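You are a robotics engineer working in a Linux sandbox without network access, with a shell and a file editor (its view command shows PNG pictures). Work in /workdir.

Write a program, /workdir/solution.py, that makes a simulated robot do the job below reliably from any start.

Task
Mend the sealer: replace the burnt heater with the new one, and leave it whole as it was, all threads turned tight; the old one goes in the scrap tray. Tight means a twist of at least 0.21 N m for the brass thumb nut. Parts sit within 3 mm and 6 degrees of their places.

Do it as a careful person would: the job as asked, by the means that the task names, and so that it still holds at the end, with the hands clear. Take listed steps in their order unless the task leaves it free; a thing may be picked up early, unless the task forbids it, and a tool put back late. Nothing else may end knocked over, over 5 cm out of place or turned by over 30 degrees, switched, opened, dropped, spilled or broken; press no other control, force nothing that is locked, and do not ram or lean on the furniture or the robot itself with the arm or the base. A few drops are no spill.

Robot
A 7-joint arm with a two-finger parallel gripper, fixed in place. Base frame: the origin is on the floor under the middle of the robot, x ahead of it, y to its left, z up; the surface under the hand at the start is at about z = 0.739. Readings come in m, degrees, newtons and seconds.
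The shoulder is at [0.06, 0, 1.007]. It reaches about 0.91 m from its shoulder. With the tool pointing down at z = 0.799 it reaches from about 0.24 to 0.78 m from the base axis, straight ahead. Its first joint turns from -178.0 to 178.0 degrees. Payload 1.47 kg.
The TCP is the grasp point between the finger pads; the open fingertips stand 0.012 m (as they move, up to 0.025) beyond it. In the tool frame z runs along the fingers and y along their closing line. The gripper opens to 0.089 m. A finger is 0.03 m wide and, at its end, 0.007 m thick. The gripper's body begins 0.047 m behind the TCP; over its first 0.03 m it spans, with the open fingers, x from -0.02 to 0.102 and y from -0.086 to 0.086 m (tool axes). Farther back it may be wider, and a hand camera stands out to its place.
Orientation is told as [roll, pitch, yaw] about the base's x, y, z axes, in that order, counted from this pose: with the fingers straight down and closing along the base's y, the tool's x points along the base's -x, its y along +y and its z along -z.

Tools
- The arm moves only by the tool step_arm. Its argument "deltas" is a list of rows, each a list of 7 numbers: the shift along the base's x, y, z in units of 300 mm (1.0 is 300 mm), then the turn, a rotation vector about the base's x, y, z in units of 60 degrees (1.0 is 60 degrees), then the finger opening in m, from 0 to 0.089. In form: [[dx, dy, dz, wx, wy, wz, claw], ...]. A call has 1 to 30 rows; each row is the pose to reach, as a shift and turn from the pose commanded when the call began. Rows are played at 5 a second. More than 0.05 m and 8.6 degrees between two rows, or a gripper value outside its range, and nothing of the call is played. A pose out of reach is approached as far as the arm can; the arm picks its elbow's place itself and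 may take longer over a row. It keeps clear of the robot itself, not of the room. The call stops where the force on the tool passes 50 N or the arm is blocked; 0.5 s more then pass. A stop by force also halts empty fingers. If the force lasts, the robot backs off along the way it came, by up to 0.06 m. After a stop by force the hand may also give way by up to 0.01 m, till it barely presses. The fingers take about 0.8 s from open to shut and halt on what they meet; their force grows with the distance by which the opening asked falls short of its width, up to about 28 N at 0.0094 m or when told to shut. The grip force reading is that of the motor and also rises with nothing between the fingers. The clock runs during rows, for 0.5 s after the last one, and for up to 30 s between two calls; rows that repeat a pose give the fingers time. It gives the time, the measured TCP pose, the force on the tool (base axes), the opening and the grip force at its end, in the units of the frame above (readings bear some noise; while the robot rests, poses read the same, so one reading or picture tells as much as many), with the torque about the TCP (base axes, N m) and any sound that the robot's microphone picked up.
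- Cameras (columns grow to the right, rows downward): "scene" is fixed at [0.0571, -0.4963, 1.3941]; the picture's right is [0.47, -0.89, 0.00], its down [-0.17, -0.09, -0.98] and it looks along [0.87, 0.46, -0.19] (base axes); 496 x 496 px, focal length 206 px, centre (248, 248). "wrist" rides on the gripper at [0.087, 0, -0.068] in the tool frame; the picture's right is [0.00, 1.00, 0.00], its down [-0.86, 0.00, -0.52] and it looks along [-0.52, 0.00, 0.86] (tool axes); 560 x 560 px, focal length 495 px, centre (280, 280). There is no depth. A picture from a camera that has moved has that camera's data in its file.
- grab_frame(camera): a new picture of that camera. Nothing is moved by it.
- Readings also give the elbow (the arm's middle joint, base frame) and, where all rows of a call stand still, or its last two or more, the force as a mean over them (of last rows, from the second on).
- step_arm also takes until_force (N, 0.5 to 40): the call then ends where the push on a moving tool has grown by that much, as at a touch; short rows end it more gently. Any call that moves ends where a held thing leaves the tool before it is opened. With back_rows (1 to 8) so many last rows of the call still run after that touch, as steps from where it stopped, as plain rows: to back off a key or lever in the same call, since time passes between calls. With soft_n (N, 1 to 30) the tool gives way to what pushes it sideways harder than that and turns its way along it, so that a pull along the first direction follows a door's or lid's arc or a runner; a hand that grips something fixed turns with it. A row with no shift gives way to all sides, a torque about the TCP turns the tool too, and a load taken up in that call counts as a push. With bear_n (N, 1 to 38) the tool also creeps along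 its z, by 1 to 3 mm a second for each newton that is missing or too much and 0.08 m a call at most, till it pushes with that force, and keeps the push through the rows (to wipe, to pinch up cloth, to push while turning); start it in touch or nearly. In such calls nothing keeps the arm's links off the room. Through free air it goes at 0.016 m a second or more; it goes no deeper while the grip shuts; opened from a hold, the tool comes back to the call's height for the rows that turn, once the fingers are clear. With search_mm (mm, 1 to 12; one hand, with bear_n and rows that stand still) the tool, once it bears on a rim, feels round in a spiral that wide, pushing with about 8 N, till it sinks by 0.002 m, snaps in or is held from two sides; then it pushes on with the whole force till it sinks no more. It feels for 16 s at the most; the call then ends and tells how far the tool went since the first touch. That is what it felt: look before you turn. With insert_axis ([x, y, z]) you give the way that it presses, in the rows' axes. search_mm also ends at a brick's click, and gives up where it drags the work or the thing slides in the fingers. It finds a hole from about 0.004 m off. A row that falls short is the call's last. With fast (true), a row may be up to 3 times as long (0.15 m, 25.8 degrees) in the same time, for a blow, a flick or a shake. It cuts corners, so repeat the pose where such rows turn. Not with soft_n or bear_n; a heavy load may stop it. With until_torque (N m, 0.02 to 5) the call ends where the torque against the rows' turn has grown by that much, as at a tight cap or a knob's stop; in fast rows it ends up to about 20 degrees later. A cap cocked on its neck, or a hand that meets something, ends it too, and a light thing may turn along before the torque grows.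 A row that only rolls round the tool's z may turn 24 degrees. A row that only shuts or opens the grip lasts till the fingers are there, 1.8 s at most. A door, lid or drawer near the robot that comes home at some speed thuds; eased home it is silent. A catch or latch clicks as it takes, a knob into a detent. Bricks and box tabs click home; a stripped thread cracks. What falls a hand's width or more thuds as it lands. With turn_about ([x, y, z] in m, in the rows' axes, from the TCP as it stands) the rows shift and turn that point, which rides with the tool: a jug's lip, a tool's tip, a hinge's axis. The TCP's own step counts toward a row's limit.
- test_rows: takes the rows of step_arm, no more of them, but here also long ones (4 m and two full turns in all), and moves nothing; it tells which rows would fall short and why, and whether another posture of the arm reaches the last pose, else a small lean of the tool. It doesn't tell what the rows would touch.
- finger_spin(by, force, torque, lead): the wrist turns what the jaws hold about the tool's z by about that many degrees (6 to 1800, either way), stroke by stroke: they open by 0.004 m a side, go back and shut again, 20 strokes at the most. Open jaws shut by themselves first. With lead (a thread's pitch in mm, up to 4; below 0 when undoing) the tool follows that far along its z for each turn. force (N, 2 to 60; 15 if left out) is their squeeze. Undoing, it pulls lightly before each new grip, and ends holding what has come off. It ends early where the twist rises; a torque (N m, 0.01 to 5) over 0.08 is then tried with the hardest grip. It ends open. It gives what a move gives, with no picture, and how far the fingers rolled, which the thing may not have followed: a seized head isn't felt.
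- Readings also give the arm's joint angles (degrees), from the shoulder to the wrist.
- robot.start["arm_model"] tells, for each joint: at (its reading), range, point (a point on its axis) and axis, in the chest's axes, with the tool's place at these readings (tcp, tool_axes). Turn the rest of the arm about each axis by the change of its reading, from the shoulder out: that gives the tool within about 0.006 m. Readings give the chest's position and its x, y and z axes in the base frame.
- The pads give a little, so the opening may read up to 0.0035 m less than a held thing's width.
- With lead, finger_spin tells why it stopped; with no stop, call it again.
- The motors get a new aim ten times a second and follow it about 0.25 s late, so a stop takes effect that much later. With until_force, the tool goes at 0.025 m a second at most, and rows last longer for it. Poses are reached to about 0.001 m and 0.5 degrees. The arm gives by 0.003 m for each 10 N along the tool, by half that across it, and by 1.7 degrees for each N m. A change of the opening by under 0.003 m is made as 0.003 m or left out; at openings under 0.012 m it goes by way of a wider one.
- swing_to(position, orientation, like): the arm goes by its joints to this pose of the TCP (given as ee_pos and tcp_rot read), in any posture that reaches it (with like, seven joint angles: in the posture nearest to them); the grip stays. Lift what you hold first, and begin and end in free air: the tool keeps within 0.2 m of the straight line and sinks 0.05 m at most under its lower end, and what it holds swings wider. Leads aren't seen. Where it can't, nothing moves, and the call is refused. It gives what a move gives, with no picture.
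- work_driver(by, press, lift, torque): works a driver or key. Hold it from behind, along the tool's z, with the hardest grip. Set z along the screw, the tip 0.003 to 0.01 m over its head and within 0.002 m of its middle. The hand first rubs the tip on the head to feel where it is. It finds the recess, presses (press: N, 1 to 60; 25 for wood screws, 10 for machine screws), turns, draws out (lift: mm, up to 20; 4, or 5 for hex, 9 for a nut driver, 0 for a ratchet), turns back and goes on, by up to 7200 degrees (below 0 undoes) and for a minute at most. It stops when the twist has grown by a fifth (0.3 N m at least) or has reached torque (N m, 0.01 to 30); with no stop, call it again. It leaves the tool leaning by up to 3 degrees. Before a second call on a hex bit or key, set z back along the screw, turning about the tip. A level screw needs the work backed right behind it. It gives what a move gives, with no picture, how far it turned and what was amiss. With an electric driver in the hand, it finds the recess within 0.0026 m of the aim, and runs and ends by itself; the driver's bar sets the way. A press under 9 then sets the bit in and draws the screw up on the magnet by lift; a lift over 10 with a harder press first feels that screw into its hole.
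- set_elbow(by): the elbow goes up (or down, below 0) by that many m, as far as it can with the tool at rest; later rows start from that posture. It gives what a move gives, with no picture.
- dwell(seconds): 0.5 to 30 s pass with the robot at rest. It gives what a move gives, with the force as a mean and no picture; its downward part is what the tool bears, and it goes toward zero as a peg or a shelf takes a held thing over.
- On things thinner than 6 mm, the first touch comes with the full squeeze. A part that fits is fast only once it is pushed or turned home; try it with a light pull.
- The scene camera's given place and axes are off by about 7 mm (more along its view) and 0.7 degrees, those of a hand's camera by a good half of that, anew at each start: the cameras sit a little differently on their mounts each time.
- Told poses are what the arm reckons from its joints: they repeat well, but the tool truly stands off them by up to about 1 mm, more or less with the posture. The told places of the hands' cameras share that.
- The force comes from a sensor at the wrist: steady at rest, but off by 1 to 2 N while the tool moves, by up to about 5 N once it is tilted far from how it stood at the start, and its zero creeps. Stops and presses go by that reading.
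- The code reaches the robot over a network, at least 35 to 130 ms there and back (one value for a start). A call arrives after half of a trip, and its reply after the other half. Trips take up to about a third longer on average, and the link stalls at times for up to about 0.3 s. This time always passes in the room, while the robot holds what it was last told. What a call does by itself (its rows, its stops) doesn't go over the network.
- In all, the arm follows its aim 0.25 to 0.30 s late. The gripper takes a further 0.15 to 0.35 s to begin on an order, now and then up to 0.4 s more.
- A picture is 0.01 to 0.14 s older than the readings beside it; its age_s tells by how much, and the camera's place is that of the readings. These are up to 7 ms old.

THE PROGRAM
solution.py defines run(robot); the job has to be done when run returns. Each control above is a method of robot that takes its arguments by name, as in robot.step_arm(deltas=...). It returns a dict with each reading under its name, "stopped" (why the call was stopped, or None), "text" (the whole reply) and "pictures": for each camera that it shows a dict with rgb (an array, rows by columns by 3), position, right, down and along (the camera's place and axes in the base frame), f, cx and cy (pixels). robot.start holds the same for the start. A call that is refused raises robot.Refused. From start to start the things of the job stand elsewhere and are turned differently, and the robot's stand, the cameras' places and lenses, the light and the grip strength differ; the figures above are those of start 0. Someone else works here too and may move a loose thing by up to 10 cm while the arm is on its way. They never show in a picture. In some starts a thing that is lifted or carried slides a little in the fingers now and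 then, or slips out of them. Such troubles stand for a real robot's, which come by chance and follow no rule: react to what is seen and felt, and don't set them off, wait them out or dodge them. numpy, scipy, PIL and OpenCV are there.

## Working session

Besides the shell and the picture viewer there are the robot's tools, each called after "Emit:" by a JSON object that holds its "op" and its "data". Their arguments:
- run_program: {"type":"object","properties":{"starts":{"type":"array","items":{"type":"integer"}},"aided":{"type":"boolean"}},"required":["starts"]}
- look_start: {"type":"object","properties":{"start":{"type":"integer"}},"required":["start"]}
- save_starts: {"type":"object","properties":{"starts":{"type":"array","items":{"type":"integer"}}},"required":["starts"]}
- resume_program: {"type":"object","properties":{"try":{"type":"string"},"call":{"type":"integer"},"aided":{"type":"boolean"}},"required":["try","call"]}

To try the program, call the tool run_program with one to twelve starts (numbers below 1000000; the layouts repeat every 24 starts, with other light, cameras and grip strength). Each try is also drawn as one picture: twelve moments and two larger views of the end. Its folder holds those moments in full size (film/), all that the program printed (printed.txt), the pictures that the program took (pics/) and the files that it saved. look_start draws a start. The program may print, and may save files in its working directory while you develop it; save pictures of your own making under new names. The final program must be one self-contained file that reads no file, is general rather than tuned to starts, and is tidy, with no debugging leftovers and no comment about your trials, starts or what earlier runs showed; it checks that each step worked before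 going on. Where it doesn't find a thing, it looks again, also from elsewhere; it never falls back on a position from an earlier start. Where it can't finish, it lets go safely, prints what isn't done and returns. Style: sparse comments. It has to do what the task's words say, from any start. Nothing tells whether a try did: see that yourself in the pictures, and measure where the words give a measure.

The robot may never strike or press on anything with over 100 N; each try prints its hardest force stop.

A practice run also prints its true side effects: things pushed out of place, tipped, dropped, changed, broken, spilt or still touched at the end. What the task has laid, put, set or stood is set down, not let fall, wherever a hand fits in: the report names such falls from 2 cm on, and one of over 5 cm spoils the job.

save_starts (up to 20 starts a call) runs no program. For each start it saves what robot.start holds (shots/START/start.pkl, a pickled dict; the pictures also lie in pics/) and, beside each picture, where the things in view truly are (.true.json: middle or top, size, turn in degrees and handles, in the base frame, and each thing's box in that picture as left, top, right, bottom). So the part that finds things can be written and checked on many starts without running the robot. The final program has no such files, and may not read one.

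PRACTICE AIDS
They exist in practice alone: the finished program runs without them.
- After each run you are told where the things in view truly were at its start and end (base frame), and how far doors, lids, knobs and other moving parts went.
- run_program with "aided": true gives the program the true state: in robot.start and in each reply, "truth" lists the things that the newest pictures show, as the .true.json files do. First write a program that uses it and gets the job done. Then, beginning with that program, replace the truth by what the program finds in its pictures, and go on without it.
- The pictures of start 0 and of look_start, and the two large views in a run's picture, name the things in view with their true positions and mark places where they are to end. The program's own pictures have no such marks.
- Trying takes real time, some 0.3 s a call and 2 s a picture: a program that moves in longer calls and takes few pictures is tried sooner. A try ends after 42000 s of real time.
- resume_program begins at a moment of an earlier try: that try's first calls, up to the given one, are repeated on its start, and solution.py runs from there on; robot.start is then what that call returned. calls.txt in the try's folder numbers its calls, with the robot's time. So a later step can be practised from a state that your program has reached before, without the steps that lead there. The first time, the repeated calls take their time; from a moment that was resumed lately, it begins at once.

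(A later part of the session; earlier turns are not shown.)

```bash
cd /workdir; S='s/ T[-0-9.,]* / /'; grep -n -m1 "scrap" runs/052_start185/log.txt | cut -c1-10; grep -A16 -m1 " scrap" runs/052_start185/log.txt | sed "$S" | cut -c1-150; echo; grep -B24 -A3 -m1 "PRINT.*no way" runs/052_start188/log.txt | sed "$S; s/screw_on.take_stock.find_again.locate//" | cut -c1-150
```

```text
350:222 t4
222 t406 scrap.locate.search.look_at.go_over p346.1,138.0,215.4 r-0.2,34.8,-123.5 F0.5,-0.6,0.1 g88.7 q43,52,24,61,-27,36,13  
223 LOOK scrap.locate.search.look_at scrap tray
   FIND 0.93 [2.8 1.3 1.9] y132.0 | 0.32 [-4.4 35.1 -3.2] y132.0
224 t412 scrap.take.lift_off.hover_over_seat.go_over p34.1,-1.1,184.6 r0.0,0.0,131.8 F0.1,-0.1,0.1 g88.7 q31,39,3,70,-2,71,82  
225 t414 scrap.take.lift_off.reach_down.travel p34.2,-0.2,153.3 r0.0,0.0,131.8 F0.2,-0.4,0.0 g70.7 q31,40,3,73,-2,67,82  
226 t418 scrap.take.lift_off.reach_down p34.1,-0.3,78.4 r0.0,0.0,131.8 F0.2,-0.4,-0.2 g70.7 q31,45,2,78,-2,57,82  
227 t420 scrap.take.lift_off.close_on.jaws p34.1,-0.3,78.7 r-0.1,0.1,131.8 F0.3,-0.7,0.2 g54.8 q31,45,2,78,-2,57,82  
228 t426 scrap.take.lift_off.draw_off.pull p33.6,-0.7,156.7 r-0.1,0.0,131.8 F0.3,-0.5,-1.7 g54.8 q30,40,4,73,-3,67,82  
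229 t429 scrap.take.lay_aside.set_down.go_over p239.7,-201.6,68.0 r0.0,0.1,131.8 F0.3,-0.5,-2.0 g54.8 q42,13,12,132,-5,35,106  
230 LOOK scrap.take.lay_aside.set_down.has_slid burnt heater
   FIND 0.66 [0.7 0.  0. ] y0.0
231 t432 scrap.take.lay_aside.set_down p238.7,-201.1,33.4 r-0.5,0.0,131.8 F0.5,-0.7,-1.7 g54.8 q42,18,11,133,-7,29,108  
232 t434 scrap.take.lay_aside.set_down p239.2,-200.6,29.0 r-0.4,0.0,131.8 F0.1,-0.6,0.3 g54.8 q43,18,11,133,-7,29,108  stopped in row 9: the force on 
233 t435 scrap.take.lay_aside.set_down.let_go.jaws p239.2,-200.6,29.0 r-0.4,0.0,131.8 F0.1,-0.4,0.1 g71.2 q43,18,11,133,-7,29,108  
234 t436 scrap.take.lay_aside.set_down.travel p239.5,-199.9,78.4 r-0.4,-0.1,131.8 F-0.0,-0.3,-0.2 g71.2 q42,11,13,132,-4,36,106  
235 t438 scrap.take.pick_up.go_over p240.2,-200.1,88.9 r-0.2,0.1,117.1 F0.1,-0.6,-0.2 g88.7 q43,10,11,132,-3,39,120  
236 LOOK scrap.take.pick_up.sight burnt heater

425 t814 screw_on.check_seated.rise.travel p100.1,0.1,177.2 r0.2,0.0,-147.6 F-0.4,-0.1,-1.0 g43.5 q27,31,6,84,-4,65,2  
426 t816 screw_on.check_seated.jaws p100.1,0.1,177.2 r0.2,0.0,-147.6 F-0.4,-0.0,-1.1 g88.7 q27,31,6,84,-4,65,2  
427 LOOK screw_on.check_seated left thumb nut
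   FIND 0.72 [-0.1  0.1  0. ] y0.0
428 t822 screw_on.take.pick_up.go_over p35.0,-116.3,86.4 r0.0,0.0,65.5 F-0.1,-0.1,-0.8 g88.7 q36,21,-14,117,7,43,132  
429 LOOK screw_on.take.pick_up.sight right thumb nut
   FIND 0.63 [2.8 1.8 0. ] y0.0
   FIND 0.57 [-2.9  0.1  0. ] y0.0
430 t827 screw_on.take.pick_up.go_over p27.9,-122.9,186.3 r0.0,40.7,-152.1 F-0.5,0.3,-0.6 g88.7 q96,-6,-72,149,12,-8,-19  
431 t831 screw_on.take.pick_up.go_over p25.3,-125.7,86.2 r0.2,60.1,-84.6 F-0.5,0.3,-1.0 g88.7 q114,-78,-107,121,-21,39,-86  
432 t833 screw_on.take.pick_up.go_over.raise_elbow p24.3,-125.3,87.1 r0.3,60.1,-84.6 F-0.2,0.4,-0.9 g88.7 q154,-33,-151,118,57,57,-138  
433 LOOK screw_on.take.pick_up.sight right thumb nut
   FIND 0.68 [ 0.1 -0.6  0.2] y0.0
434 t834 screw_on.take.pick_up.reach_down.travel p25.0,-126.3,51.7 r-0.1,60.0,-84.8 F-0.4,0.2,-1.1 g46.1 q149,-41,-145,117,52,51,-138  
435 t836 screw_on.take.pick_up.reach_down p25.6,-126.2,26.1 r-0.1,60.0,-84.8 F-0.4,0.3,-0.8 g46.1 q147,-46,-142,116,48,47,-139  
436 t838 screw_on.take.pick_up.close_on.jaws p25.5,-126.2,26.2 r-0.1,60.0,-84.8 F-0.5,0.3,-0.7 g29.3 q147,-46,-142,116,48,47,-139  
437 LOOK screw_on.take.pick_up.sight right thumb nut
   FIND 0.58 [-0.  -0.3 -0. ] y0.0
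438 t840 screw_on.take.pick_up.travel p25.4,-126.8,56.5 r-0.2,60.0,-84.8 F-0.4,0.2,-1.7 g29.3 q145,-41,-141,118,49,49,-136  
439 t842 screw_on.take.turn_over.put_tilted.go_over.stand_clear p25.7,-126.5,356.5 r-0.2,60.0,-84.9 F-0.7,0.3,-1.8 g29.3 q130,-7,-129,108,55,81,-111  
440 t845 screw_on.take.turn_over.put_tilted.go_over.stand_clear p38.1,-163.6,356.0 r0.3,0.2,-158.6 F-0.5,0.3,-1.3 g29.3 q104,30,-103,98,29,90,-23  
442 t846 back_off p38.1,-163.6,355.8 r0.2,0.2,-158.5 F-0.4,0.3,-1.4 g29.3 q104,30,-103,98,29,90,-23  
443 t847 back_off p38.1,-163.6,355.9 r0.2,0.2,-158.5 F-0.5,0.4,-1.3 g29.3 q104,30,-103,98,29,90,-23  
444 t848 back_off.raise_elbow p38.4,-163.4,355.8 r0.2,0.2,-158.5 F-0.3,0.2,-1.4 g29.3 q112,16,-101,99,15,84,-12  
PRINT Trying again: it found no way there; nothing moved
445 t849 screw_on.take_stock.lay_aside.set_down.go_over.stand_clear p38.1,-163.5,355.9 r0.3,0.2,-158.5 F-0.3,0.2,-1.4 g29.3 q112,16,-101,99,15,84,-12 
446 t850 screw_on.take_stock.lay_aside.set_down.go_over.stand_clear p38.1,-163.5,355.9 r0.2,0.2,-158.5 F-0.3,0.4,-1.3 g29.3 q112,16,-101,99,15,84,-12 
448 t851 back_off p38.1,-163.5,355.9 r0.2,0.2,-158.5 F-0.4,0.3,-1.4 g29.3 q112,16,-101,99,15,84,-12  
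```

```bash
cd /workdir && wc -l src/* && cat src/e_place.py
```

```text
   88 src/a_head.py
  267 src/b_view.py
  136 src/c_arm.py
  221 src/d_parts.py
  248 src/e_place.py
  436 src/f_hand.py
  210 src/g_job.py
   78 src/z_dev.py
 1684 total


# Distance and height from the shoulder, the hand's lean and the directions, for each sweep over the bench.
SWEEPS = [(0.61, 0.26, 34, range(-82, 63, 24)), (0.52, 0.27, 18, range(-96, 97, 24)),
          (0.6, 0.2, 48, range(-84, 85, 24))]
CAMERA, GAZE = np.array([0.087, 0.0, -0.068]), np.array([-0.52, 0.0, 0.86])
FAINT = 0.25

Option = namedtuple("Option", "cost tcp axes place yaw lean", defaults=(None, None, None))


class Workplace:
    """What is known of the bench, and how to look and move about it."""

    def __init__(self, robot):
        self.arm = Arm(robot)
        self.sealer = self.bench = self.hold = None
        self.leaflet = np.zeros((0, 3))
        self.fixtures, self.parts = [], []

    @property
    def held(self):
        return self.hold and self.hold.part

    def held_place(self):
        return self.arm.tcp + self.arm.axes @ self.hold.offset

    def obstacles(self, without=None):
        loose = [body_points(part.kind, part.place, part.yaw) for part in self.parts
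                 if not (part.fitted or part.lost) and part not in (without, self.held)]
        return np.concatenate(self.fixtures + loose)

    def best_pose(self, options, gap, obstacles, rise=0.04):
        """The cheapest option that is in reach and leaves the hand room, or None."""
        best = None
        for option in sorted(options, key=lambda option: option.cost):
            cost, tcp, axes = option[:3]
            if best and cost >= best.cost:
                break
            reach = min(spare_reach(tcp, axes), spare_reach(tcp + UP * rise, axes))
            roll = abs(wrist_roll(tcp, axes))
            wrist_too_low = axes[2, 2] > -0.6 and not 45 < roll < 115
            if reach < 0.005 or np.hypot(*tcp[:2]) < 0.26 or roll > 165 or wrist_too_low:
                continue
            fingers, body = hand_clearance(tcp, axes, gap, obstacles)
            if fingers < 0.001 or body < 0.004:
                continue
            cost += 400 * max(0, 0.008 - fingers) + 150 * max(0, 0.025 - body)
            cost += 150 * max(0, 0.02 - reach) + max(0, roll - 130) / 25
            if not best or cost < best.cost:
                best = option._replace(cost=cost)
        return best

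    def room_at(self, tcp, axes, obstacles):
        gap = max(self.arm.gap, self.arm.claw)
        room = min(hand_clearance(tcp, axes, gap, obstacles))
        if self.hold:
            size = np.array(self.held.kind.size)
            local = (obstacles - tcp - axes @ self.hold.offset) @ axes @ self.hold.axes + UP * size[2] / 2
            room = min(room, np.linalg.norm((np.abs(local) - size / 2).clip(0), axis=1).min())
        if len(self.leaflet):
            room = min(room, min(hand_clearance(tcp, axes, gap, self.leaflet)) - 0.015)
        return room

    def go_over(self, tcp, axes):
        """Rise, cross above everything on the bench and come down to a pose in free air."""
        arm = self.arm
        if arm.wound_up:
            self.stand_clear()
        hang = 0.045 if self.hold and self.held.kind.size == WHEEL.size else 0.035
        low = max(arm.aim[2], tcp[2], self.sealer.origin[2] + 0.045 + hang)
        high = max(low, self.sealer.origin[2] + STUD_TOP + 0.012 + hang)
        obstacles = self.obstacles()
        best, best_room = None, -np.inf
        for height, inward in ((low, 0.0), (high, 0.0), (high, 0.07), (high, 0.15), (high + 0.05, 0.25)):
            ends = [(at_height(arm.aim, height), arm.aim_axes), (at_height(tcp, height), axes)]
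            inner = [(point - heading(azimuth(point)) * np.clip(np.hypot(*point[:2]) - 0.5, 0, inward), turned)
                     for point, turned in ends] if inward else []
            stops = [(arm.aim, arm.aim_axes), ends[0], *inner, ends[1], (tcp, axes)]
            for index in (1, -2):
                stops[index] = drawn_into_reach(*stops[index])
            legs = [path_between(a, b) for a, b in zip(stops, stops[1:])]
            room = min(min(self.room_at(*pose, obstacles), 10 * spare_reach(*pose))
                       for leg in legs[1:-1] for pose in leg)
            if room > best_room:
                best, best_room = legs, room
            if room > (0.03 if height < high else 0.009):
                break
        stopped = arm.follow([pose for leg in best for pose in leg + leg[-1:]])
        if stopped:
            raise Failure(f"a move was stopped ({stopped})")
        arm.raise_elbow()

    def stand_clear(self):
        """Draw the hand up and in, and unwind the shoulder there if it has turned itself round."""
        arm = self.arm
        direction = azimuth(arm.tcp)
        tcp, axes = SHOULDER + heading(direction) * 0.47 + UP * 0.08, hand_axes(direction + 180)
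        arm.move(*drawn_into_reach(at_height(arm.aim, tcp[2]), arm.aim_axes))
        arm.move(tcp, axes)
        if arm.wound_up or np.linalg.norm(arm.tcp - tcp) > 0.02:
            arm.swing(tcp, axes)

    def sweep(self, distance, height, lean, directions):
        arm, views = self.arm, []
        start = azimuth(arm.tcp)
        approach = self.go_over if self.bench else arm.swing
        approach(SHOULDER + heading(start) * 0.5 + UP * 0.24, hand_axes(start + 180, 20))
        for direction in directions[::1 if start < np.mean(directions) else -1]:
            arm.swing(SHOULDER + heading(direction) * distance + UP * height, hand_axes(direction + 180, lean))
            arm.move()
            views.append(arm.look())
        return views

    def look_at(self, point, distance, spin=0, lean=30):
        """Pictures of a point from above: one, or none if the camera cannot get there."""
        direction, options = azimuth(point), []
        for slant in range(-30, 50, 5):
            axes = turn(heading(direction - 90) * slant) @ hand_axes(direction + 180 + spin, lean)
            tcp = point - axes @ (CAMERA + distance * GAZE)
            options.append(Option(abs(slant) / 10 + 40 * max(0, spare_reach(tcp, axes) - 0.22), tcp, axes))
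        best = self.best_pose(options, OPEN, self.obstacles(), 0.0)
        if not best:
            return []
        self.arm.claw = OPEN
        self.go_over(best.tcp, best.axes)
        return [self.arm.look()]

    def note(self, part, sighting):
        part.place, part.lost = sighting.place, False
        if part.kind.period:
            part.yaw += wrap(sighting.yaw - part.yaw, part.kind.period)

    def sight(self, part, half, least):
        """Correct a part's place by a new picture."""
        view = self.arm.look()
        if self.hold:
            view.cover[view.shade([body_points(self.held.kind, self.held_place(), 0.0)])] = View.HIDDEN
        found = find_part(view, part.kind, part.place, half)
        if not found or found[0].score < least:
            raise part.missed("is not where it was")
        self.note(part, found[0])
        boss = find_part(view, UPTURNED_NUT, part.place, 0.008) if part.kind is NUT else []
        if boss and boss[0].score > 0.41:
            part.kind, part.place = UPTURNED_NUT, boss[0].place

    def sight_on_pin(self, part, view, heights, least):
        """Look for a part on its shaft or stud, at about these heights above its seat."""
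        sightings = []
        for height in heights:
            for found in find_part(view, part.kind, part.seat + UP * height, 0.006)[:1]:
                ray = found.place - view.eye
                place = view.eye + ray * ((part.seat - view.eye)[:2] @ ray[:2]) / (ray[:2] @ ray[:2])
                if found.score > least and np.linalg.norm((place - part.seat)[:2]) < 0.003:
                    sightings.append(found._replace(place=part.seat + UP * max(0.0, place[2] - part.seat[2])))
        if sightings:
            self.note(part, max(sightings, key=lambda found: found.score))
        return bool(sightings)

    def recognise(self, part, views):
        """Take the likeliest sighting of a loose part in these pictures; gives its score, or 0."""
        others = [other.place for other in self.parts
                  if not (other.name == part.name or other.lost or part.kind is TRAY or other.kind is TRAY)]
        best, best_score = None, part.kind.plain
        for view in views:
            centre = view.ground(view.middle, self.sealer.origin[2] + part.kind.size[2])
            hidden = view.shade(self.fixtures)
            for found in find_part(view, part.kind, centre, 0.65 * np.linalg.norm(centre - view.eye)):
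                doubts = sum(is_near(found.place, [place]) for place in part.false_leads[-2:])
                column, row = view.project(found.place).astype(int).clip(0, len(hidden) - 1)
                unlikely = hidden[row, column] or self.bench.margin(found.place) < 0.01
                score = found.score - 0.1 * doubts - 0.4 * is_near(found.place, others) - 0.25 * unlikely
                if score > best_score:
                    best, best_score = found, score
        if best:
            self.note(part, best)
        return best_score if best else 0.0

    def search(self, part):
        """Sets of pictures in which a lost part may show, from ever farther off."""
        if part.place is not None:
            below = at_height(part.place, self.sealer.origin[2])
            for distance, spin in ((0.32, 0), (0.4, 70), (0.4, -70)):
                yield self.look_at(below, distance, spin)
        for sweep in SWEEPS:
            yield self.sweep(*sweep)

    def patches(self, part, view):
        """Patches that could be a round part in any pose, leaving out known things of a like colour."""
        known = [body_points(other.kind, other.place, other.yaw) for other in self.parts
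                 if not (other.lost or other is part or other.kind.colour is is_grey and part.kind is not WHEEL)]
        stack = np.concatenate([circle(0.03, 24)[0] + UP * BASE_TOP, circle(0.026, 24)[0] + UP * BRIDGE_TOP])
        known += [self.sealer.points(stack + [u, 0, 0]) for u in (-SHAFT_U, SHAFT_U)] + [self.leaflet]
        if part.kind is BURNT:
            known.append(self.sealer.points(rectangle(0.285, 0.108, 0.008)[0]))
        elif part.kind is WHEEL:
            known += self.fixtures
        found = find_patches(view, part.kind, self.sealer.origin[2] + 0.02, known)
        return [(place, pixels) for place, pixels in found if self.bench.margin(place) > 0.01]

    def inspect(self, part, place):
        """Middle and axis of a round part near this place, by looks from three sides; or None."""
        sights = []
        for spin, lean in ((-80, 5), (0, 30), (80, 5)):
            for view in self.look_at(place, 0.26, spin, lean):
                sights += [(view, pixels) for seen, pixels in self.patches(part, view)
                           if np.linalg.norm(seen - place) < 0.035][:1]
        return fit_solid(part.kind, sights, place, self.sealer.origin[2]) if len(sights) > 1 else None

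    def measure_sealer(self, aside):
        """Fix the sealer's pose and the camera's seat from close by; gives a picture of its front."""
        arm, sealer, views = self.arm, self.sealer, []
        left, right = hand_axes(sealer.yaw + 90), hand_axes(sealer.yaw - 90)

        def look_from(axes, *stands):
            for u, back, height in stands:
                arm.travel(*leaned_into_reach(sealer.at(u, back - aside, height), axes), rest=2)
                views.append(arm.look())
            if len(views) > 1 and calibrate(views, sealer, arm.mount) > 1.5:
                raise Failure("the sealer could not be measured")

        for middle in np.linspace(azimuth(arm.tcp), azimuth(sealer.origin), 3)[1:]:
            arm.swing(SHOULDER + heading(middle) * 0.55 + UP * 0.2, hand_axes(middle + 180, 20))
        look_from(turn(heading(sealer.yaw - 90) * 42) @ left, (-0.06, -0.16, 0.23))
        arm.swing(*leaned_into_reach(sealer.at(-0.04, -0.03, 0.27), left))
        look_from(left, (-0.055, -0.01, 0.27))
        look_from(left, (-STUD_U, 0, 0.185), (STUD_U, 0, 0.185))
        for axes in (left, right):
            arm.travel(*leaned_into_reach(sealer.at(0.04, -0.05, 0.27), axes))
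        look_from(right, (0.05, -0.01, 0.27), (STUD_U, 0, 0.185), (-STUD_U, 0, 0.185))
        self.feel_bridge(right)
        if calibrate(views[1:], sealer, arm.mount, height_known=True) > 1.0:
            raise Failure("the bridge was not felt where it was seen")
        return views[0]

    def feel_bridge(self, axes):
        """Take the sealer's height from a touch on its bridge."""
        arm, sealer = self.arm, self.sealer
        above = leaned_into_reach(sealer.at(0, 0, 0.185), axes)
        arm.claw = 0.0
        arm.travel(*above)
        arm.travel(sealer.at(0, 0, BRIDGE_TOP + tip_length(0) + 0.014), axes, step=0.02, rest=1)
        if not arm.move(arm.aim - UP * 0.028, step=0.0008, until_force=3):
            raise Failure("the bridge was not felt")
        sealer.origin[2] = arm.tcp[2] - tip_length(0) - BRIDGE_TOP - 0.0003
        arm.travel(*above)
        arm.claw = OPEN
        arm.travel(sealer.at(0, -0.06, 0.2), axes)
```

```bash
cd /workdir && cat src/f_hand.py
```

```text
LEANS = (0, 6, 12, 18, 25, 32, 40, 48)
SEAT_LEANS = LEANS[:4]
STEEP, TIPPING = 60, 30
ABOVE_SEALER = 0.178
PITCH, THREAD = 0.00125, 0.0075
SNUG_TWIST, LEAST_TWIST, FINAL_TWIST = 0.15, 0.28, 0.34
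# A nut is set on at this turn from its first pose, give or take whole facets, so as to seat without catching.
NUT_START, FACET = 33, 30


class Handler(Workplace):
    """Picks, carries, fits and turns parts."""

    def close_on(self, part, tolerance=0.003):
        arm = self.arm
        arm.jaws(0.0)
        if abs(arm.gap - part.kind.width) > tolerance:
            raise part.missed("was not gripped")
        self.hold = Hold(part, arm)

    def let_go(self, slack):
        width, self.hold = self.hold.width, None
        self.arm.jaws(width + slack)

    def rise(self, height):
        arm = self.arm
        top = max(arm.aim[2], self.sealer.origin[2] + height)
        arm.travel(*drawn_into_reach(at_height(arm.aim, top), arm.aim_axes), step=0.015, rest=1)

    def reach_down(self, part, tcp, axes):
        arm = self.arm
        above = max(part.pin_top, part.place[2]) if part.fitted else part.place[2]
        arm.claw = part.kind.width + 0.016
        arm.travel(tcp + UP * (above - part.place[2] + 0.025), axes, step=0.03, rest=1)
        if arm.move(tcp, step=0.004, until_force=6):
            raise part.missed("left no room for the fingers")

    def hover_over_seat(self, part):
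        self.arm.claw = OPEN
        tcp = at_height(part.seat, self.sealer.origin[2] + ABOVE_SEALER + 0.007)
        self.go_over(*leaned_into_reach(tcp, hand_axes(part.seat_yaw)))

    def locate(self, part, rounds=3):
        """Find a loose part; one that lies askew, or where a pick has failed, is first laid out properly."""
        tried = []
        for views in self.search(part):
            seen = self.recognise(part, views)
            awkward = rounds and part.kind is not TRAY and (not seen or is_near(part.place, part.false_leads))
            if awkward and self.lay_out(part, views, seen, tried):
                return self.locate(part, rounds - 1)
            if seen:
                return
        part.false_leads = []
        raise Failure(f"the {part.name} was not found")

    def lay_out(self, part, views, seen, tried):
        """Deal with a part that lies in another pose; tells whether it has to be looked for anew."""
        if part.kind is BRIDGE:
            edge = Part(part.name, EDGEWAYS, seat_yaw=part.seat_yaw, fitted=False)
            on_edge = self.recognise(edge, views)
            if on_edge or seen and not self.best_grasp(part, {0: 0.0}):
                part.disturbed(edge.place if on_edge else part.place)
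                self.drag(edge if on_edge else part)
                return True
        elif not part.kind.upright:
            upturned = Part(part.name, UPTURNED_WHEEL, fitted=False)
            if part.kind is WHEEL and self.recognise(upturned, views) > max(seen, WHEEL.plain) + 0.25:
                part.kind = UPTURNED_WHEEL
                part.disturbed(upturned.place)
                return True
            for place in [part.place] if seen else [place for view in views for place, _ in self.patches(part, view)]:
                pose = not is_near(place, tried) and self.inspect(part, place)
                tried.append(place)
                if pose:
                    part.disturbed(place)
                    self.lay_flat(part, *pose)
                    return True
        if seen:
            part.disturbed(part.place)
            self.feel_down(*self.plan_grasp(part, {0: 0.0}), part.kind.width + 0.02)
            self.close_on(part, 0.009)
            self.arm.travel(self.arm.aim + UP * 0.03, step=0.015)
            self.lay_aside()
        return seen

    def feel_down(self, tcp, axes, opening):
        arm = self.arm
        arm.claw = min(opening, OPEN)
        self.go_over(tcp + UP * 0.05, axes)
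        if arm.move(tcp, step=0.003, until_force=5):
            arm.travel(arm.aim + UP * 0.002)

    def drag(self, bar):
        """Bear on the bridge with the shut fingers and draw it sideways: off its edge, and toward more room."""
        arm, obstacles = self.arm, self.obstacles(bar)

        def room(shift):
            body = body_points(bar.kind, bar.place + shift, bar.yaw)
            reach = 0.3 - abs(np.hypot(*(bar.place + shift)[:2]) - 0.53)
            return min(cKDTree(obstacles).query(body)[0].min(), self.bench.margin(body).min(), reach / 2)

        shift = max((heading(bar.yaw + side) * 0.05 for side in (-90, 90)), key=room)
        options = []
        for yaw, lean in lattice(range(0, 360, 15), (-12, *LEANS)):
            axes = hand_axes(yaw, lean)
            options.append(Option(abs(lean) / 15, bar.place - axes @ [-0.015 * np.sign(lean), 0, tip_length(0)], axes))
        best = self.best_pose(options, 0.0, obstacles, 0.05)
        if not best:
            raise Failure(f"the hand cannot get at the {bar.name}")
        self.feel_down(best.tcp - UP * 0.004, best.axes, 0.0)
        arm.move(arm.aim + shift, step=0.002, bear_n=6)
        arm.aim = arm.tcp
        arm.travel(arm.aim + UP * 0.05, step=0.02)

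    def find_again(self, part):
        """Find a part that slipped or was moved: on its pin if it was lost near it, else on the bench."""
        part.kind = part.kind.upright or part.kind
        if part.place is not None and np.linalg.norm((part.place - part.seat)[:2]) < 0.06:
            self.hover_over_seat(part)
            heights = np.arange(0, part.pin_top + part.kind.size[2] - part.seat[2], 0.007)
            part.fitted = self.sight_on_pin(part, self.arm.look(), heights, 0.4)
        if not part.fitted:
            self.locate(part)

    def pull(self, rise, step, force):
        """Lift with no more than this force; tells whether the part came along."""
        arm = self.arm
        top = at_height(arm.aim, arm.tcp[2] + rise)
        return not arm.move(top, step=step, until_force=force) and arm.tcp[2] > top[2] - 0.003

    def draw_off(self, part):
        for force in (18, 32):
            if self.pull(part.pin_top + part.kind.size[2] + 0.006 - self.held_place()[2], 0.003, force):
                part.fitted = False
                return
            if not self.still_held():
                break
        raise part.missed("did not come off")

    def lift_off(self, part):
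        self.hover_over_seat(part)
        self.reach_down(part, *grasp_pose(part.kind, part.place, part.seat_yaw, 0))
        self.close_on(part)
        self.draw_off(part)

    def still_held(self):
        return self.arm.gap > self.hold.width - 0.005

    def has_slid(self, tolerance):
        place = self.held_place()
        found = find_part(self.arm.look(), self.held.kind, place, 0.012)
        return not found or np.linalg.norm(found[0].place - place) > tolerance

    def check_hold(self, tolerance):
        part = self.held
        if self.has_slid(tolerance + 0.0005 * part.slides):
            part.slides += 1
            raise Failure(f"the {part.name} slid in the fingers")

    def set_down(self, option, slack=0.016):
        arm, part = self.arm, self.held
        self.go_over(option.tcp + UP * 0.04, option.axes)
        slid = self.has_slid(0.003)
        touched = arm.move(option.tcp + UP * (0.015 if slid else 0.005), step=0.005, until_force=5)
        if touched and not slid and self.still_held():
            self.fixtures.append(np.array([option.place - UP * part.kind.size[2]]))
            raise Failure(f"something is in the way of the {part.name}")
        touched = touched or arm.move(option.tcp - UP * 0.012, step=0.001, until_force=4)
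        if not touched or not self.still_held():
            raise Failure(f"the {part.name} was not set down")
        part.place, part.yaw = option.place, option.yaw
        self.let_go(slack)
        arm.travel(option.tcp + UP * 0.05, step=0.02)

    def free_places(self, part, obstacles):
        """Places on the bench with room for this part, each with a cost."""
        tree = cKDTree(obstacles[:, :2])
        for u, back in lattice(np.arange(-0.34, 0.35, 0.02), np.arange(-0.26, 0.01, 0.02)):
            place = self.sealer.at(u, back, part.kind.size[2])
            rim = np.vstack([body_points(part.kind, place, part.seat_yaw)[::3], place])
            room, edge = tree.query(rim[:, :2])[0].min(), self.bench.margin(rim).min()
            if room < 0.025 or edge < 0.02:
                continue
            cost = 5 * np.linalg.norm(place - part.seat) + 20 * max(0, np.hypot(*place[:2]) - 0.68)
            yield place, cost + 60 * max(0, 0.055 - room) + 20 * max(0, 0.14 - edge)

    def lay_aside(self):
        part, obstacles, options = self.held, self.obstacles(), []
        for place, cost in self.free_places(part, obstacles):
            for spin in (0,) if part.kind is BRIDGE else range(-135, 181, 45):
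                tcp, axes = self.hold.pose(place, part.seat_yaw + spin)
                twist = abs(wrap(hand_yaw(axes) - part.seat_yaw))
                options.append(Option(cost + twist / 100, tcp, axes, place, part.seat_yaw + spin))
        best = self.best_pose(options, OPEN, obstacles)
        if not best:
            raise Failure(f"there is no room for the {part.name}")
        self.set_down(best)

    def put_tilted(self, part, offset, height, leans, slack):
        """Lower a part, with its middle at this offset in the hand, onto a place with room for these leans."""
        arm, obstacles, options = self.arm, self.obstacles(part), []
        gap = arm.gap + 0.02
        for place, cost in sorted(self.free_places(part, obstacles), key=lambda free: free[1])[:120]:
            middle = place + UP * (height - part.kind.size[2])
            for yaw in azimuth(place) + np.array([-110, -80, 80, 110]):
                twist = abs(wrap(yaw - hand_yaw(arm.axes)))
                first, *later = [Option(cost + twist / 100, middle - axes @ offset, axes, middle, yaw)
                                 for axes in (hand_axes(yaw, lean) for lean in leans)]
                if all(self.best_pose([option], gap, obstacles) for option in later):
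                    options.append(first)
        best = self.best_pose(options, gap, obstacles)
        if not best:
            raise Failure(f"there is no room to turn the {part.name}")
        self.go_over(best.tcp + UP * 0.04, best.axes)
        part.place = best.place
        arm.travel(best.tcp + UP * 0.01, step=0.012, rest=1)
        if not arm.move(best.tcp - UP * 0.03, step=0.001, until_force=3):
            raise Failure(f"the {part.name} was not set down")
        part.lost = True
        self.let_go(slack)
        arm.travel(arm.aim + UP * 0.002)
        return best

    def tip_down(self, part, middle, lean):
        """Grip the part whose middle is between the fingers and put it down with the hand at this lean."""
        arm = self.arm
        arm.jaws(0.0)
        part.place = at_height(middle, self.sealer.origin[2] + part.kind.size[2])
        if arm.gap < 0.008:
            raise Failure(f"the {part.name} was not gripped")
        self.hold = Hold(part, arm)
        offset = (middle - arm.tcp) @ arm.axes * [1, 0, 1]
        arm.travel(arm.aim + UP * 0.03, step=0.015)
        self.put_tilted(part, offset, part.kind.size[0] / 2, [lean], 0.02)
        arm.travel(arm.aim + UP * 0.05, step=0.02)

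    def lay_flat(self, part, middle, axis):
        """Take a tilted part to a free place, and turn it as level as the grip allows."""
        options = []
        for spin in range(0, 360, 15):
            yaw, oblique = yaw_of(axis) + spin, spin % 90 > 0 and abs(axis[2]) < 0.97
            tilt = wrap(np.degrees(np.arctan2(axis @ heading(yaw), axis[2])) - 30, 180) + 30
            for lean in (-20, -10, *LEANS):
                last = np.clip(lean - tilt, -TIPPING, TIPPING)
                upright = (hand_axes(yaw, last) @ hand_axes(yaw, lean).T @ axis)[2]
                cost = abs(lean) / 30 + 12 * (1 - abs(upright)) + (upright < 0) + 18 * oblique
                for shift in (0 * UP, UP * 0.003, heading(yaw) * 0.007, heading(yaw) * -0.007):
                    pose = rim_pose(part.kind, middle + shift, yaw, lean)
                    options.append(Option(cost + 2 * shift.any(), *pose, lean=last))
        opening = part.kind.size[0] + 0.014
        best = self.best_pose(options, opening, self.obstacles(part), 0.05)
        if not best:
            raise Failure(f"the hand cannot get at the {part.name}")
        self.feel_down(best.tcp, best.axes, opening)
        self.tip_down(part, middle, best.lean)

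    def turn_over(self):
        """Right the held part: stand it on its rim, grip it anew and tip it onto its underside."""
        part = self.held
        disc = self.hold.offset - part.kind.disc * self.hold.axes[:, 2]
        stood = self.put_tilted(part, disc, part.kind.size[0] / 2, [STEEP - 90, TIPPING], 0.007)
        part.kind = part.kind.upright
        self.arm.travel(*rim_pose(part.kind, stood.place, stood.yaw, TIPPING), angle=6, rest=2)
        self.tip_down(part, stood.place, -TIPPING)
        self.locate(part)

    def best_grasp(self, part, leans):
        leans = {STEEP: 0.0} if part.kind.upright else leans
        yaws = part.yaw + np.arange(0, 360, 180 if part.kind.period == 180 else 15)
        options = [Option(abs(wrap(yaw - part.seat_yaw)) / 100 + leans.get(lean, 8 + lean / 15),
                          *grasp_pose(part.kind, part.place, yaw, lean)) for yaw in yaws for lean in {*LEANS, *leans}]
        return self.best_pose(options, part.kind.width + 0.016, self.obstacles(part), 0.06)

    def plan_grasp(self, part, leans):
        best = self.best_grasp(part, leans)
        if not best:
            raise part.missed("is out of the hand's reach")
        return best.tcp, best.axes

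    def pick_up(self, part, leans):
        arm = self.arm
        for _ in range(3):
            tcp, axes = self.plan_grasp(part, leans)
            arm.claw = OPEN
            self.go_over(tcp + UP * 0.06, axes)
            kind, place, yaw = part.kind, part.place, part.yaw
            self.sight(part, 0.04, kind.plain)
            if part.kind is kind and np.linalg.norm(part.place - place) < 0.004 and abs(part.yaw - yaw) < 5:
                break
        self.reach_down(part, tcp + part.place - place, turn(UP * (part.yaw - yaw)) @ axes)
        self.close_on(part)
        self.hold = None
        self.sight(part, 0.006, FAINT)
        self.hold = Hold(part, arm)
        arm.travel(arm.aim + UP * 0.03, step=0.015)

    def take(self, part, leans):
        """Get a part in hand with one of these leans (each with a cost), by way of the bench if need be."""
        for _ in range(5):
            if self.held is not part:
                if part.fitted:
                    self.lift_off(part)
                else:
                    self.pick_up(part, leans)
            wanted = [STEEP] if part.kind.upright else leans
            if all(abs(self.hold.lean - lean) > 2.5 for lean in wanted):
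                self.lay_aside()
            elif part.kind.upright:
                self.turn_over()
            else:
                return
        raise Failure(f"no grip on the {part.name} suits where it has to go")

    def slide_on(self, part, yaw, short=0.0):
        """Lower the held part over its shaft or stud, to its seat or that much short of it."""
        arm = self.arm
        tcp, axes = self.hold.pose(part.seat + UP * short, yaw)
        clear = tcp + UP * (part.pin_top + part.kind.size[2] - part.seat[2] - short + 0.014)
        self.go_over(clear, axes)
        self.check_hold(0.0013)
        arm.travel(clear - UP * 0.01, step=0.005)
        for force in (8, 12, 16):
            arm.move(at_height(arm.aim, tcp[2] - 0.005), step=0.0012, until_force=force)
            if not self.still_held():
                break
            if arm.tcp[2] < tcp[2] + 0.002:
                part.place, part.yaw, part.fitted = self.held_place(), yaw, True
                return
            arm.move(rest=2, bear_n=8, search_mm=3)
            arm.aim = arm.tcp
        arm.move(at_height(arm.aim, clear[2]), step=0.003, until_force=25)
        raise Failure(f"the {part.name} did not go on")

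    def turning_range(self, nut):
        """The least lean, and the widest range of hand yaws, with which this nut can be turned."""
        middle = azimuth(nut.seat) + 180
        spins = np.arange(-110, 111, 10)
        best = None
        for lean in SEAT_LEANS:
            free = []
            for spin in spins:
                tcp, axes = grasp_pose(NUT, nut.seat, middle + spin, lean)
                room = min(hand_clearance(tcp, axes, 0.04, self.leaflet)) if len(self.leaflet) else 1.0
                free.append(spare_reach(tcp + UP * 0.03, axes) > 0.006 and room > 0.012)
            labels, count = ndimage.label(free)
            if count:
                span = spins[labels == np.bincount(labels)[1:].argmax() + 1]
                if best is None or np.ptp(span) > best[2] - best[1]:
                    best = (lean, middle + span[0], middle + span[-1])
                if np.ptp(span) >= 100:
                    break
        if best is None or best[2] - best[1] < 40:
            raise Failure(f"the {nut.name} is out of reach")
        return best

    def yaw_at(self, nut, axes):
        """A hand's yaw, counted from the middle of the wrist's range."""
        middle = azimuth(nut.seat) + 180
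        return middle + wrap(hand_yaw(axes) - middle)

    def stroke(self, nut, lean, end, rise=0.0, pace=None, **options):
        """Turn the hand about the stud to this yaw while the nut rises that far."""
        arm = self.arm
        pace = pace or (8.0 if lean else 20.0)
        start = self.yaw_at(nut, arm.aim_axes)
        place = at_height(nut.seat, nut.place[2])
        steps = np.linspace(0, 1, int(abs(end - start) / pace) + 2)
        poses = [grasp_pose(NUT, place + UP * rise * t, start + (end - start) * t, lean) for t in steps]
        stopped = arm.follow(poses, fast=pace > 8.5, **options)
        if self.hold:
            turned = self.yaw_at(nut, arm.aim_axes) - start
            nut.place, nut.yaw = place + UP * (rise and rise * turned / (end - start)), nut.yaw + turned
        return stopped

    def regrip(self, nut, lean, yaw):
        """Take a new grip at this yaw; gives the twist that the empty hand reads there."""
        self.let_go(0.009)
        if self.stroke(nut, lean, yaw):
            raise Failure(f"the hand met something at the {nut.name}")
        idle_twist = self.twist_on(nut)
        self.close_on(nut)
        return idle_twist

    def twist_on(self, nut):
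        arm = self.arm
        return (arm.torque + np.cross(arm.tcp - nut.seat, arm.force))[2]

    def grip_on_stud(self, nut, lean, yaw):
        tcp, axes = grasp_pose(NUT, nut.place, yaw, lean)
        self.go_over(tcp + UP * 0.03, axes)
        self.reach_down(nut, tcp, axes)
        self.close_on(nut)

    def unscrew(self, nut):
        lean, low, high = self.turning_range(nut)
        self.grip_on_stud(nut, lean, low)
        self.stroke(nut, lean, low + 20, pace=4)
        for _ in range(int(12 * 360 / (high - low))):
            left = nut.seat[2] + THREAD + 0.0005 - nut.place[2]
            self.stroke(nut, lean, high, min(PITCH * (high - low) / 360, left))
            if nut.place[2] > nut.seat[2] + THREAD and self.pull(0.009, 0.001, 6):
                return self.draw_off(nut)
            self.regrip(nut, lean, low)
        raise nut.missed("did not come off")

    def screw_down(self, nut, lean, low, high, degrees):
        """Run the held nut that far down its thread, slowly near the end; tells whether it got snug before."""
        end = nut.yaw - degrees
        for _ in range(int(degrees / (high - low)) + 4):
            start, height = self.yaw_at(nut, self.arm.aim_axes), nut.place[2] - nut.seat[2]
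            angle = min(start - low, nut.yaw - end)
            drop = min(PITCH * angle / 360, height)
            near = height - drop < 0.002
            pace, limit = (5, SNUG_TWIST) if near else (None, 2 * SNUG_TWIST)
            if self.stroke(nut, lean, start - angle, -drop, pace, until_torque=limit) and near:
                return True
            if nut.yaw < end + 10:
                break
            self.regrip(nut, lean, high)
        return False

    def tighten(self, nut, lean, start):
        """Turn on in small steps up to the final twist, or as far as the fingers can before they slip."""
        idle_twist = self.regrip(nut, lean, start)
        twists = []
        for yaw in start - np.arange(2, 41, 2):
            if self.stroke(nut, lean, yaw, pace=3):
                raise nut.missed("jolted the hand")
            twists.append(self.twist_on(nut) - idle_twist)
            if sum(twists[-3:]) / 3 > FINAL_TWIST:
                return True
            if len(twists) > 5 and np.mean(twists) < 0.08:
                return False
        return np.mean(sorted(twists)[-4:]) > LEAST_TWIST
```

```bash
cd /workdir && cat src/g_job.py
```

```text
class Repair(Handler):
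    """The job's steps; each takes up from whatever state a failed try has left."""

    def __init__(self, robot):
        super().__init__(robot)
        self.nuts, self.stack = [], []
        self.old = self.new = self.tray = None
        self.asides = cycle((0.0, 0.015, 0.03))

    def prepare(self):
        self.arm.claw, self.arm.mount[:] = OPEN, 0.0
        views = []
        for sweep in SWEEPS:
            views += self.sweep(*sweep)
            self.sealer = sealer = spot_sealer(views, BENCH_GUESS)
            if sealer:
                break
        else:
            raise Failure("the sealer was not found")
        side = self.burnt_side(self.measure_sealer(next(self.asides)))
        self.bench = BenchMap(views, sealer)
        self.leaflet = self.bench.leaflet(sealer.yaw)
        self.fixtures = [sealer_points(sealer), self.leaflet]
        yaw = sealer.yaw + 90 * side
        studs, shafts = (sealer.at(height=top)[2] for top in (STUD_TOP, BRIDGE_TOP))
        self.nuts = [Part(f"{name} thumb nut", NUT, sealer.at(u, 0, NUT_TOP), sealer.yaw - 90, studs)
                     for name, u in (("left", STUD_U), ("right", -STUD_U))]
        self.stack = [Part("bridge", BRIDGE, sealer.at(0, 0, BRIDGE_TOP), yaw, studs),
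                      Part("collar", COLLAR, sealer.at(side * SHAFT_U, 0, 0.111), yaw, shafts),
                      Part("wheel", WHEEL, sealer.at(side * SHAFT_U, 0, 0.099), yaw, shafts)]
        self.old = Part("burnt heater", BURNT, sealer.at(side * SHAFT_U, 0, 0.072), yaw, shafts)
        self.new = Part("new heater", HEATER, self.old.seat, yaw, shafts, fitted=False)
        self.tray = Part("scrap tray", TRAY, fitted=False)
        self.parts = self.nuts + self.stack + [self.old, self.new, self.tray]
        for part in (self.new, self.tray):
            if not self.recognise(part, views):
                self.locate(part)

    def burnt_side(self, front):
        reds = []
        for side in (-1, 1):
            wall = circle(0.0275, 36)[0][22:33] + [side * SHAFT_U, 0.0, 0.055]
            reds.append(is_red(front.sample(self.sealer.points(wall))[0]).mean())
        if max(reds) < 0.5 or min(reds) > 0.25:
            raise Failure("the burnt heater could not be told from the sound one")
        return -1 if reds[0] < reds[1] else 1

    def take_stock(self, part):
        if self.hold:
            self.lay_aside()
        if part.lost:
            self.find_again(part)

    def remove(self, part):
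        self.take_stock(part)
        if part.fitted and part.kind is NUT:
            self.unscrew(part)
        elif part.fitted:
            self.lift_off(part)
        if self.hold:
            self.lay_aside()

    def tray_pose(self, pose_for):
        middle = self.tray.place + UP * (TRAY_FLOOR - TRAY.size[2] + BURNT.size[2])
        places = [middle - heading(azimuth(middle)) * nearer for nearer in (0.0, 0.005, 0.009)]
        options = [Option(index / 3 + abs(wrap(yaw - self.old.seat_yaw)) / 400, *pose_for(place, yaw), place, yaw)
                   for index, place in enumerate(places) for yaw in self.tray.yaw + np.arange(0, 360, 10)]
        return self.best_pose(options, BURNT.width + 0.007, self.obstacles(self.old), 0.05)

    def in_tray(self):
        offset = (self.old.place - self.tray.place) @ turn(UP * self.tray.yaw)
        return not self.hold and abs(offset[0]) < 0.032 and abs(offset[1]) < 0.022

    def scrap(self, old):
        self.take_stock(old)
        self.locate(self.tray)
        if self.in_tray():
            return
        poses = {lean: self.tray_pose(lambda place, yaw: grasp_pose(BURNT, place, yaw, lean)) for lean in LEANS}
        costs = {lean: pose.cost + lean / 30 for lean, pose in poses.items() if pose}
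        least = min(costs.values(), default=0.0)
        self.take(old, {lean: cost - least for lean, cost in costs.items() if cost < least + 2})
        best = self.tray_pose(self.hold.pose)
        if best:
            self.go_over(*drawn_into_reach(best.tcp + UP * 0.12, best.axes))
            self.sight(self.tray, 0.008, FAINT)
            best = self.tray_pose(self.hold.pose)
        if not best:
            raise Failure("the hand cannot get at the scrap tray")
        self.go_over(best.tcp + UP * 0.04, best.axes)
        self.check_hold(0.003)
        self.set_down(best, slack=0.007)
        views = self.look_at(self.tray.place, 0.3)
        old.lost = True
        if not (self.recognise(self.tray, views) and self.recognise(old, views) and self.in_tray()):
            raise Failure("the burnt heater was not seen in the tray")

    def check_seated(self, part):
        self.rise(ABOVE_SEALER)
        self.arm.jaws(OPEN)
        part.lost = True
        if not self.sight_on_pin(part, self.arm.look(), (0.0,), FAINT) or not part.seated:
            raise Failure(f"the {part.name} was not seen on its seat")

    def fit(self, part):
        self.take_stock(part)
        if part.seated:
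            return
        self.take(part, {lean: lean / 15 for lean in SEAT_LEANS})
        yaws = part.seat_yaw + np.arange(0, 360, 60 if part.kind is WHEEL else 360)
        yaw = min(yaws, key=lambda yaw: abs(wrap(hand_yaw(self.hold.pose(part.seat, yaw)[1]) - part.seat_yaw)))
        self.slide_on(part, yaw)
        self.let_go(0.014)
        self.check_seated(part)

    def screw_on(self, nut):
        """Run a nut down to an eighth of a turn short of the bridge, which one nut alone would tilt."""
        lean, low, high = self.turning_range(nut)
        self.take_stock(nut)
        if nut.seated:
            return
        self.remove(nut)
        self.take(nut, {lean: 0.0})
        yaw = nut.seat_yaw + NUT_START
        yaw += (high - self.yaw_at(nut, self.hold.pose(nut.seat, yaw)[1])) // FACET * FACET
        self.slide_on(nut, yaw, THREAD)
        nut.place = nut.place - UP * 0.0006
        self.screw_down(nut, lean, low, high, 360 * THREAD / PITCH - 45)
        self.let_go(0.014)
        self.check_seated(nut)

    def turn_tight(self, nut):
        lean, low, high = self.turning_range(nut)
        self.screw_on(nut)
        nut.place = nut.seat
        self.grip_on_stud(nut, lean, high)
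        if not (self.screw_down(nut, lean, low, high, 1080) and self.tighten(nut, lean, (low + high) / 2 + 20)):
            raise nut.missed("did not get tight")
        self.let_go(0.014)
        self.check_seated(nut)

    def back_off(self):
        """After a failure: let go of what is fast, note what was lost, and get the hand clear."""
        arm, part = self.arm, self.held
        arm.move()
        if part and not self.still_held():
            part.place, part.lost, self.hold = self.held_place(), True, None
        elif part and part.fitted:
            self.hold = None
        if not self.hold and arm.claw < arm.gap - 0.003:
            arm.jaws(arm.gap + 0.01)
        if self.sealer:
            top = max(arm.aim[2], self.sealer.origin[2] + (0.08 if self.hold else ABOVE_SEALER))
            arm.move(*drawn_into_reach(at_height(arm.aim, top), arm.aim_axes), step=0.015)
        arm.raise_elbow()

    def attempt(self, step, *parts, tries=8):
        for left in reversed(range(tries)):
            try:
                return step(*parts)
            except (Failure, self.arm.robot.Refused) as trouble:
                self.back_off()
                if not left:
                    raise Failure(str(trouble)) from trouble
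                print(f"Trying again: {trouble}")

    def steps(self):
        return ([(f"take off the {part.name}", self.remove, part) for part in self.nuts + self.stack]
                + [("put the burnt heater in the scrap tray", self.scrap, self.old)]
                + [(f"fit the {part.name}", self.fit, part) for part in [self.new] + self.stack[::-1]]
                + [(f"screw on the {nut.name}", self.screw_on, nut) for nut in self.nuts]
                + [(f"turn the {nut.name} tight", self.turn_tight, nut) for nut in self.nuts[::-1]]
                + [(f"check that the {self.nuts[1].name} has stayed tight", self.turn_tight, self.nuts[1])])

    def withdraw(self):
        arm = self.arm
        if self.hold:
            try:
                self.lay_aside()
            except (Failure, arm.robot.Refused):
                arm.move(at_height(arm.aim, self.sealer.origin[2]), step=0.004, until_force=4)
                self.hold = None
                self.back_off()
        if self.bench:
            self.stand_clear()


def run(robot):
    job = Repair(robot)
    undone = ["replace the heater"]
    try:
        job.attempt(job.prepare, tries=3)
        undone = [name for name, _, _ in job.steps()]
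        for name, step, part in job.steps():
            try:
                job.attempt(step, part)
                undone.remove(name)
            except Failure as trouble:
                if part is not job.old or part.fitted or job.hold:
                    raise
                print(f"Going on although {trouble}.")
    except Failure as trouble:
        print(f"Stopped because {trouble}.")
    print(f"Not done: {'; '.join(undone)}." if undone else "The sealer is mended.")
    try:
        job.withdraw()
    except (Failure, robot.Refused) as trouble:
        print(f"The hand was not withdrawn: {trouble}")
```

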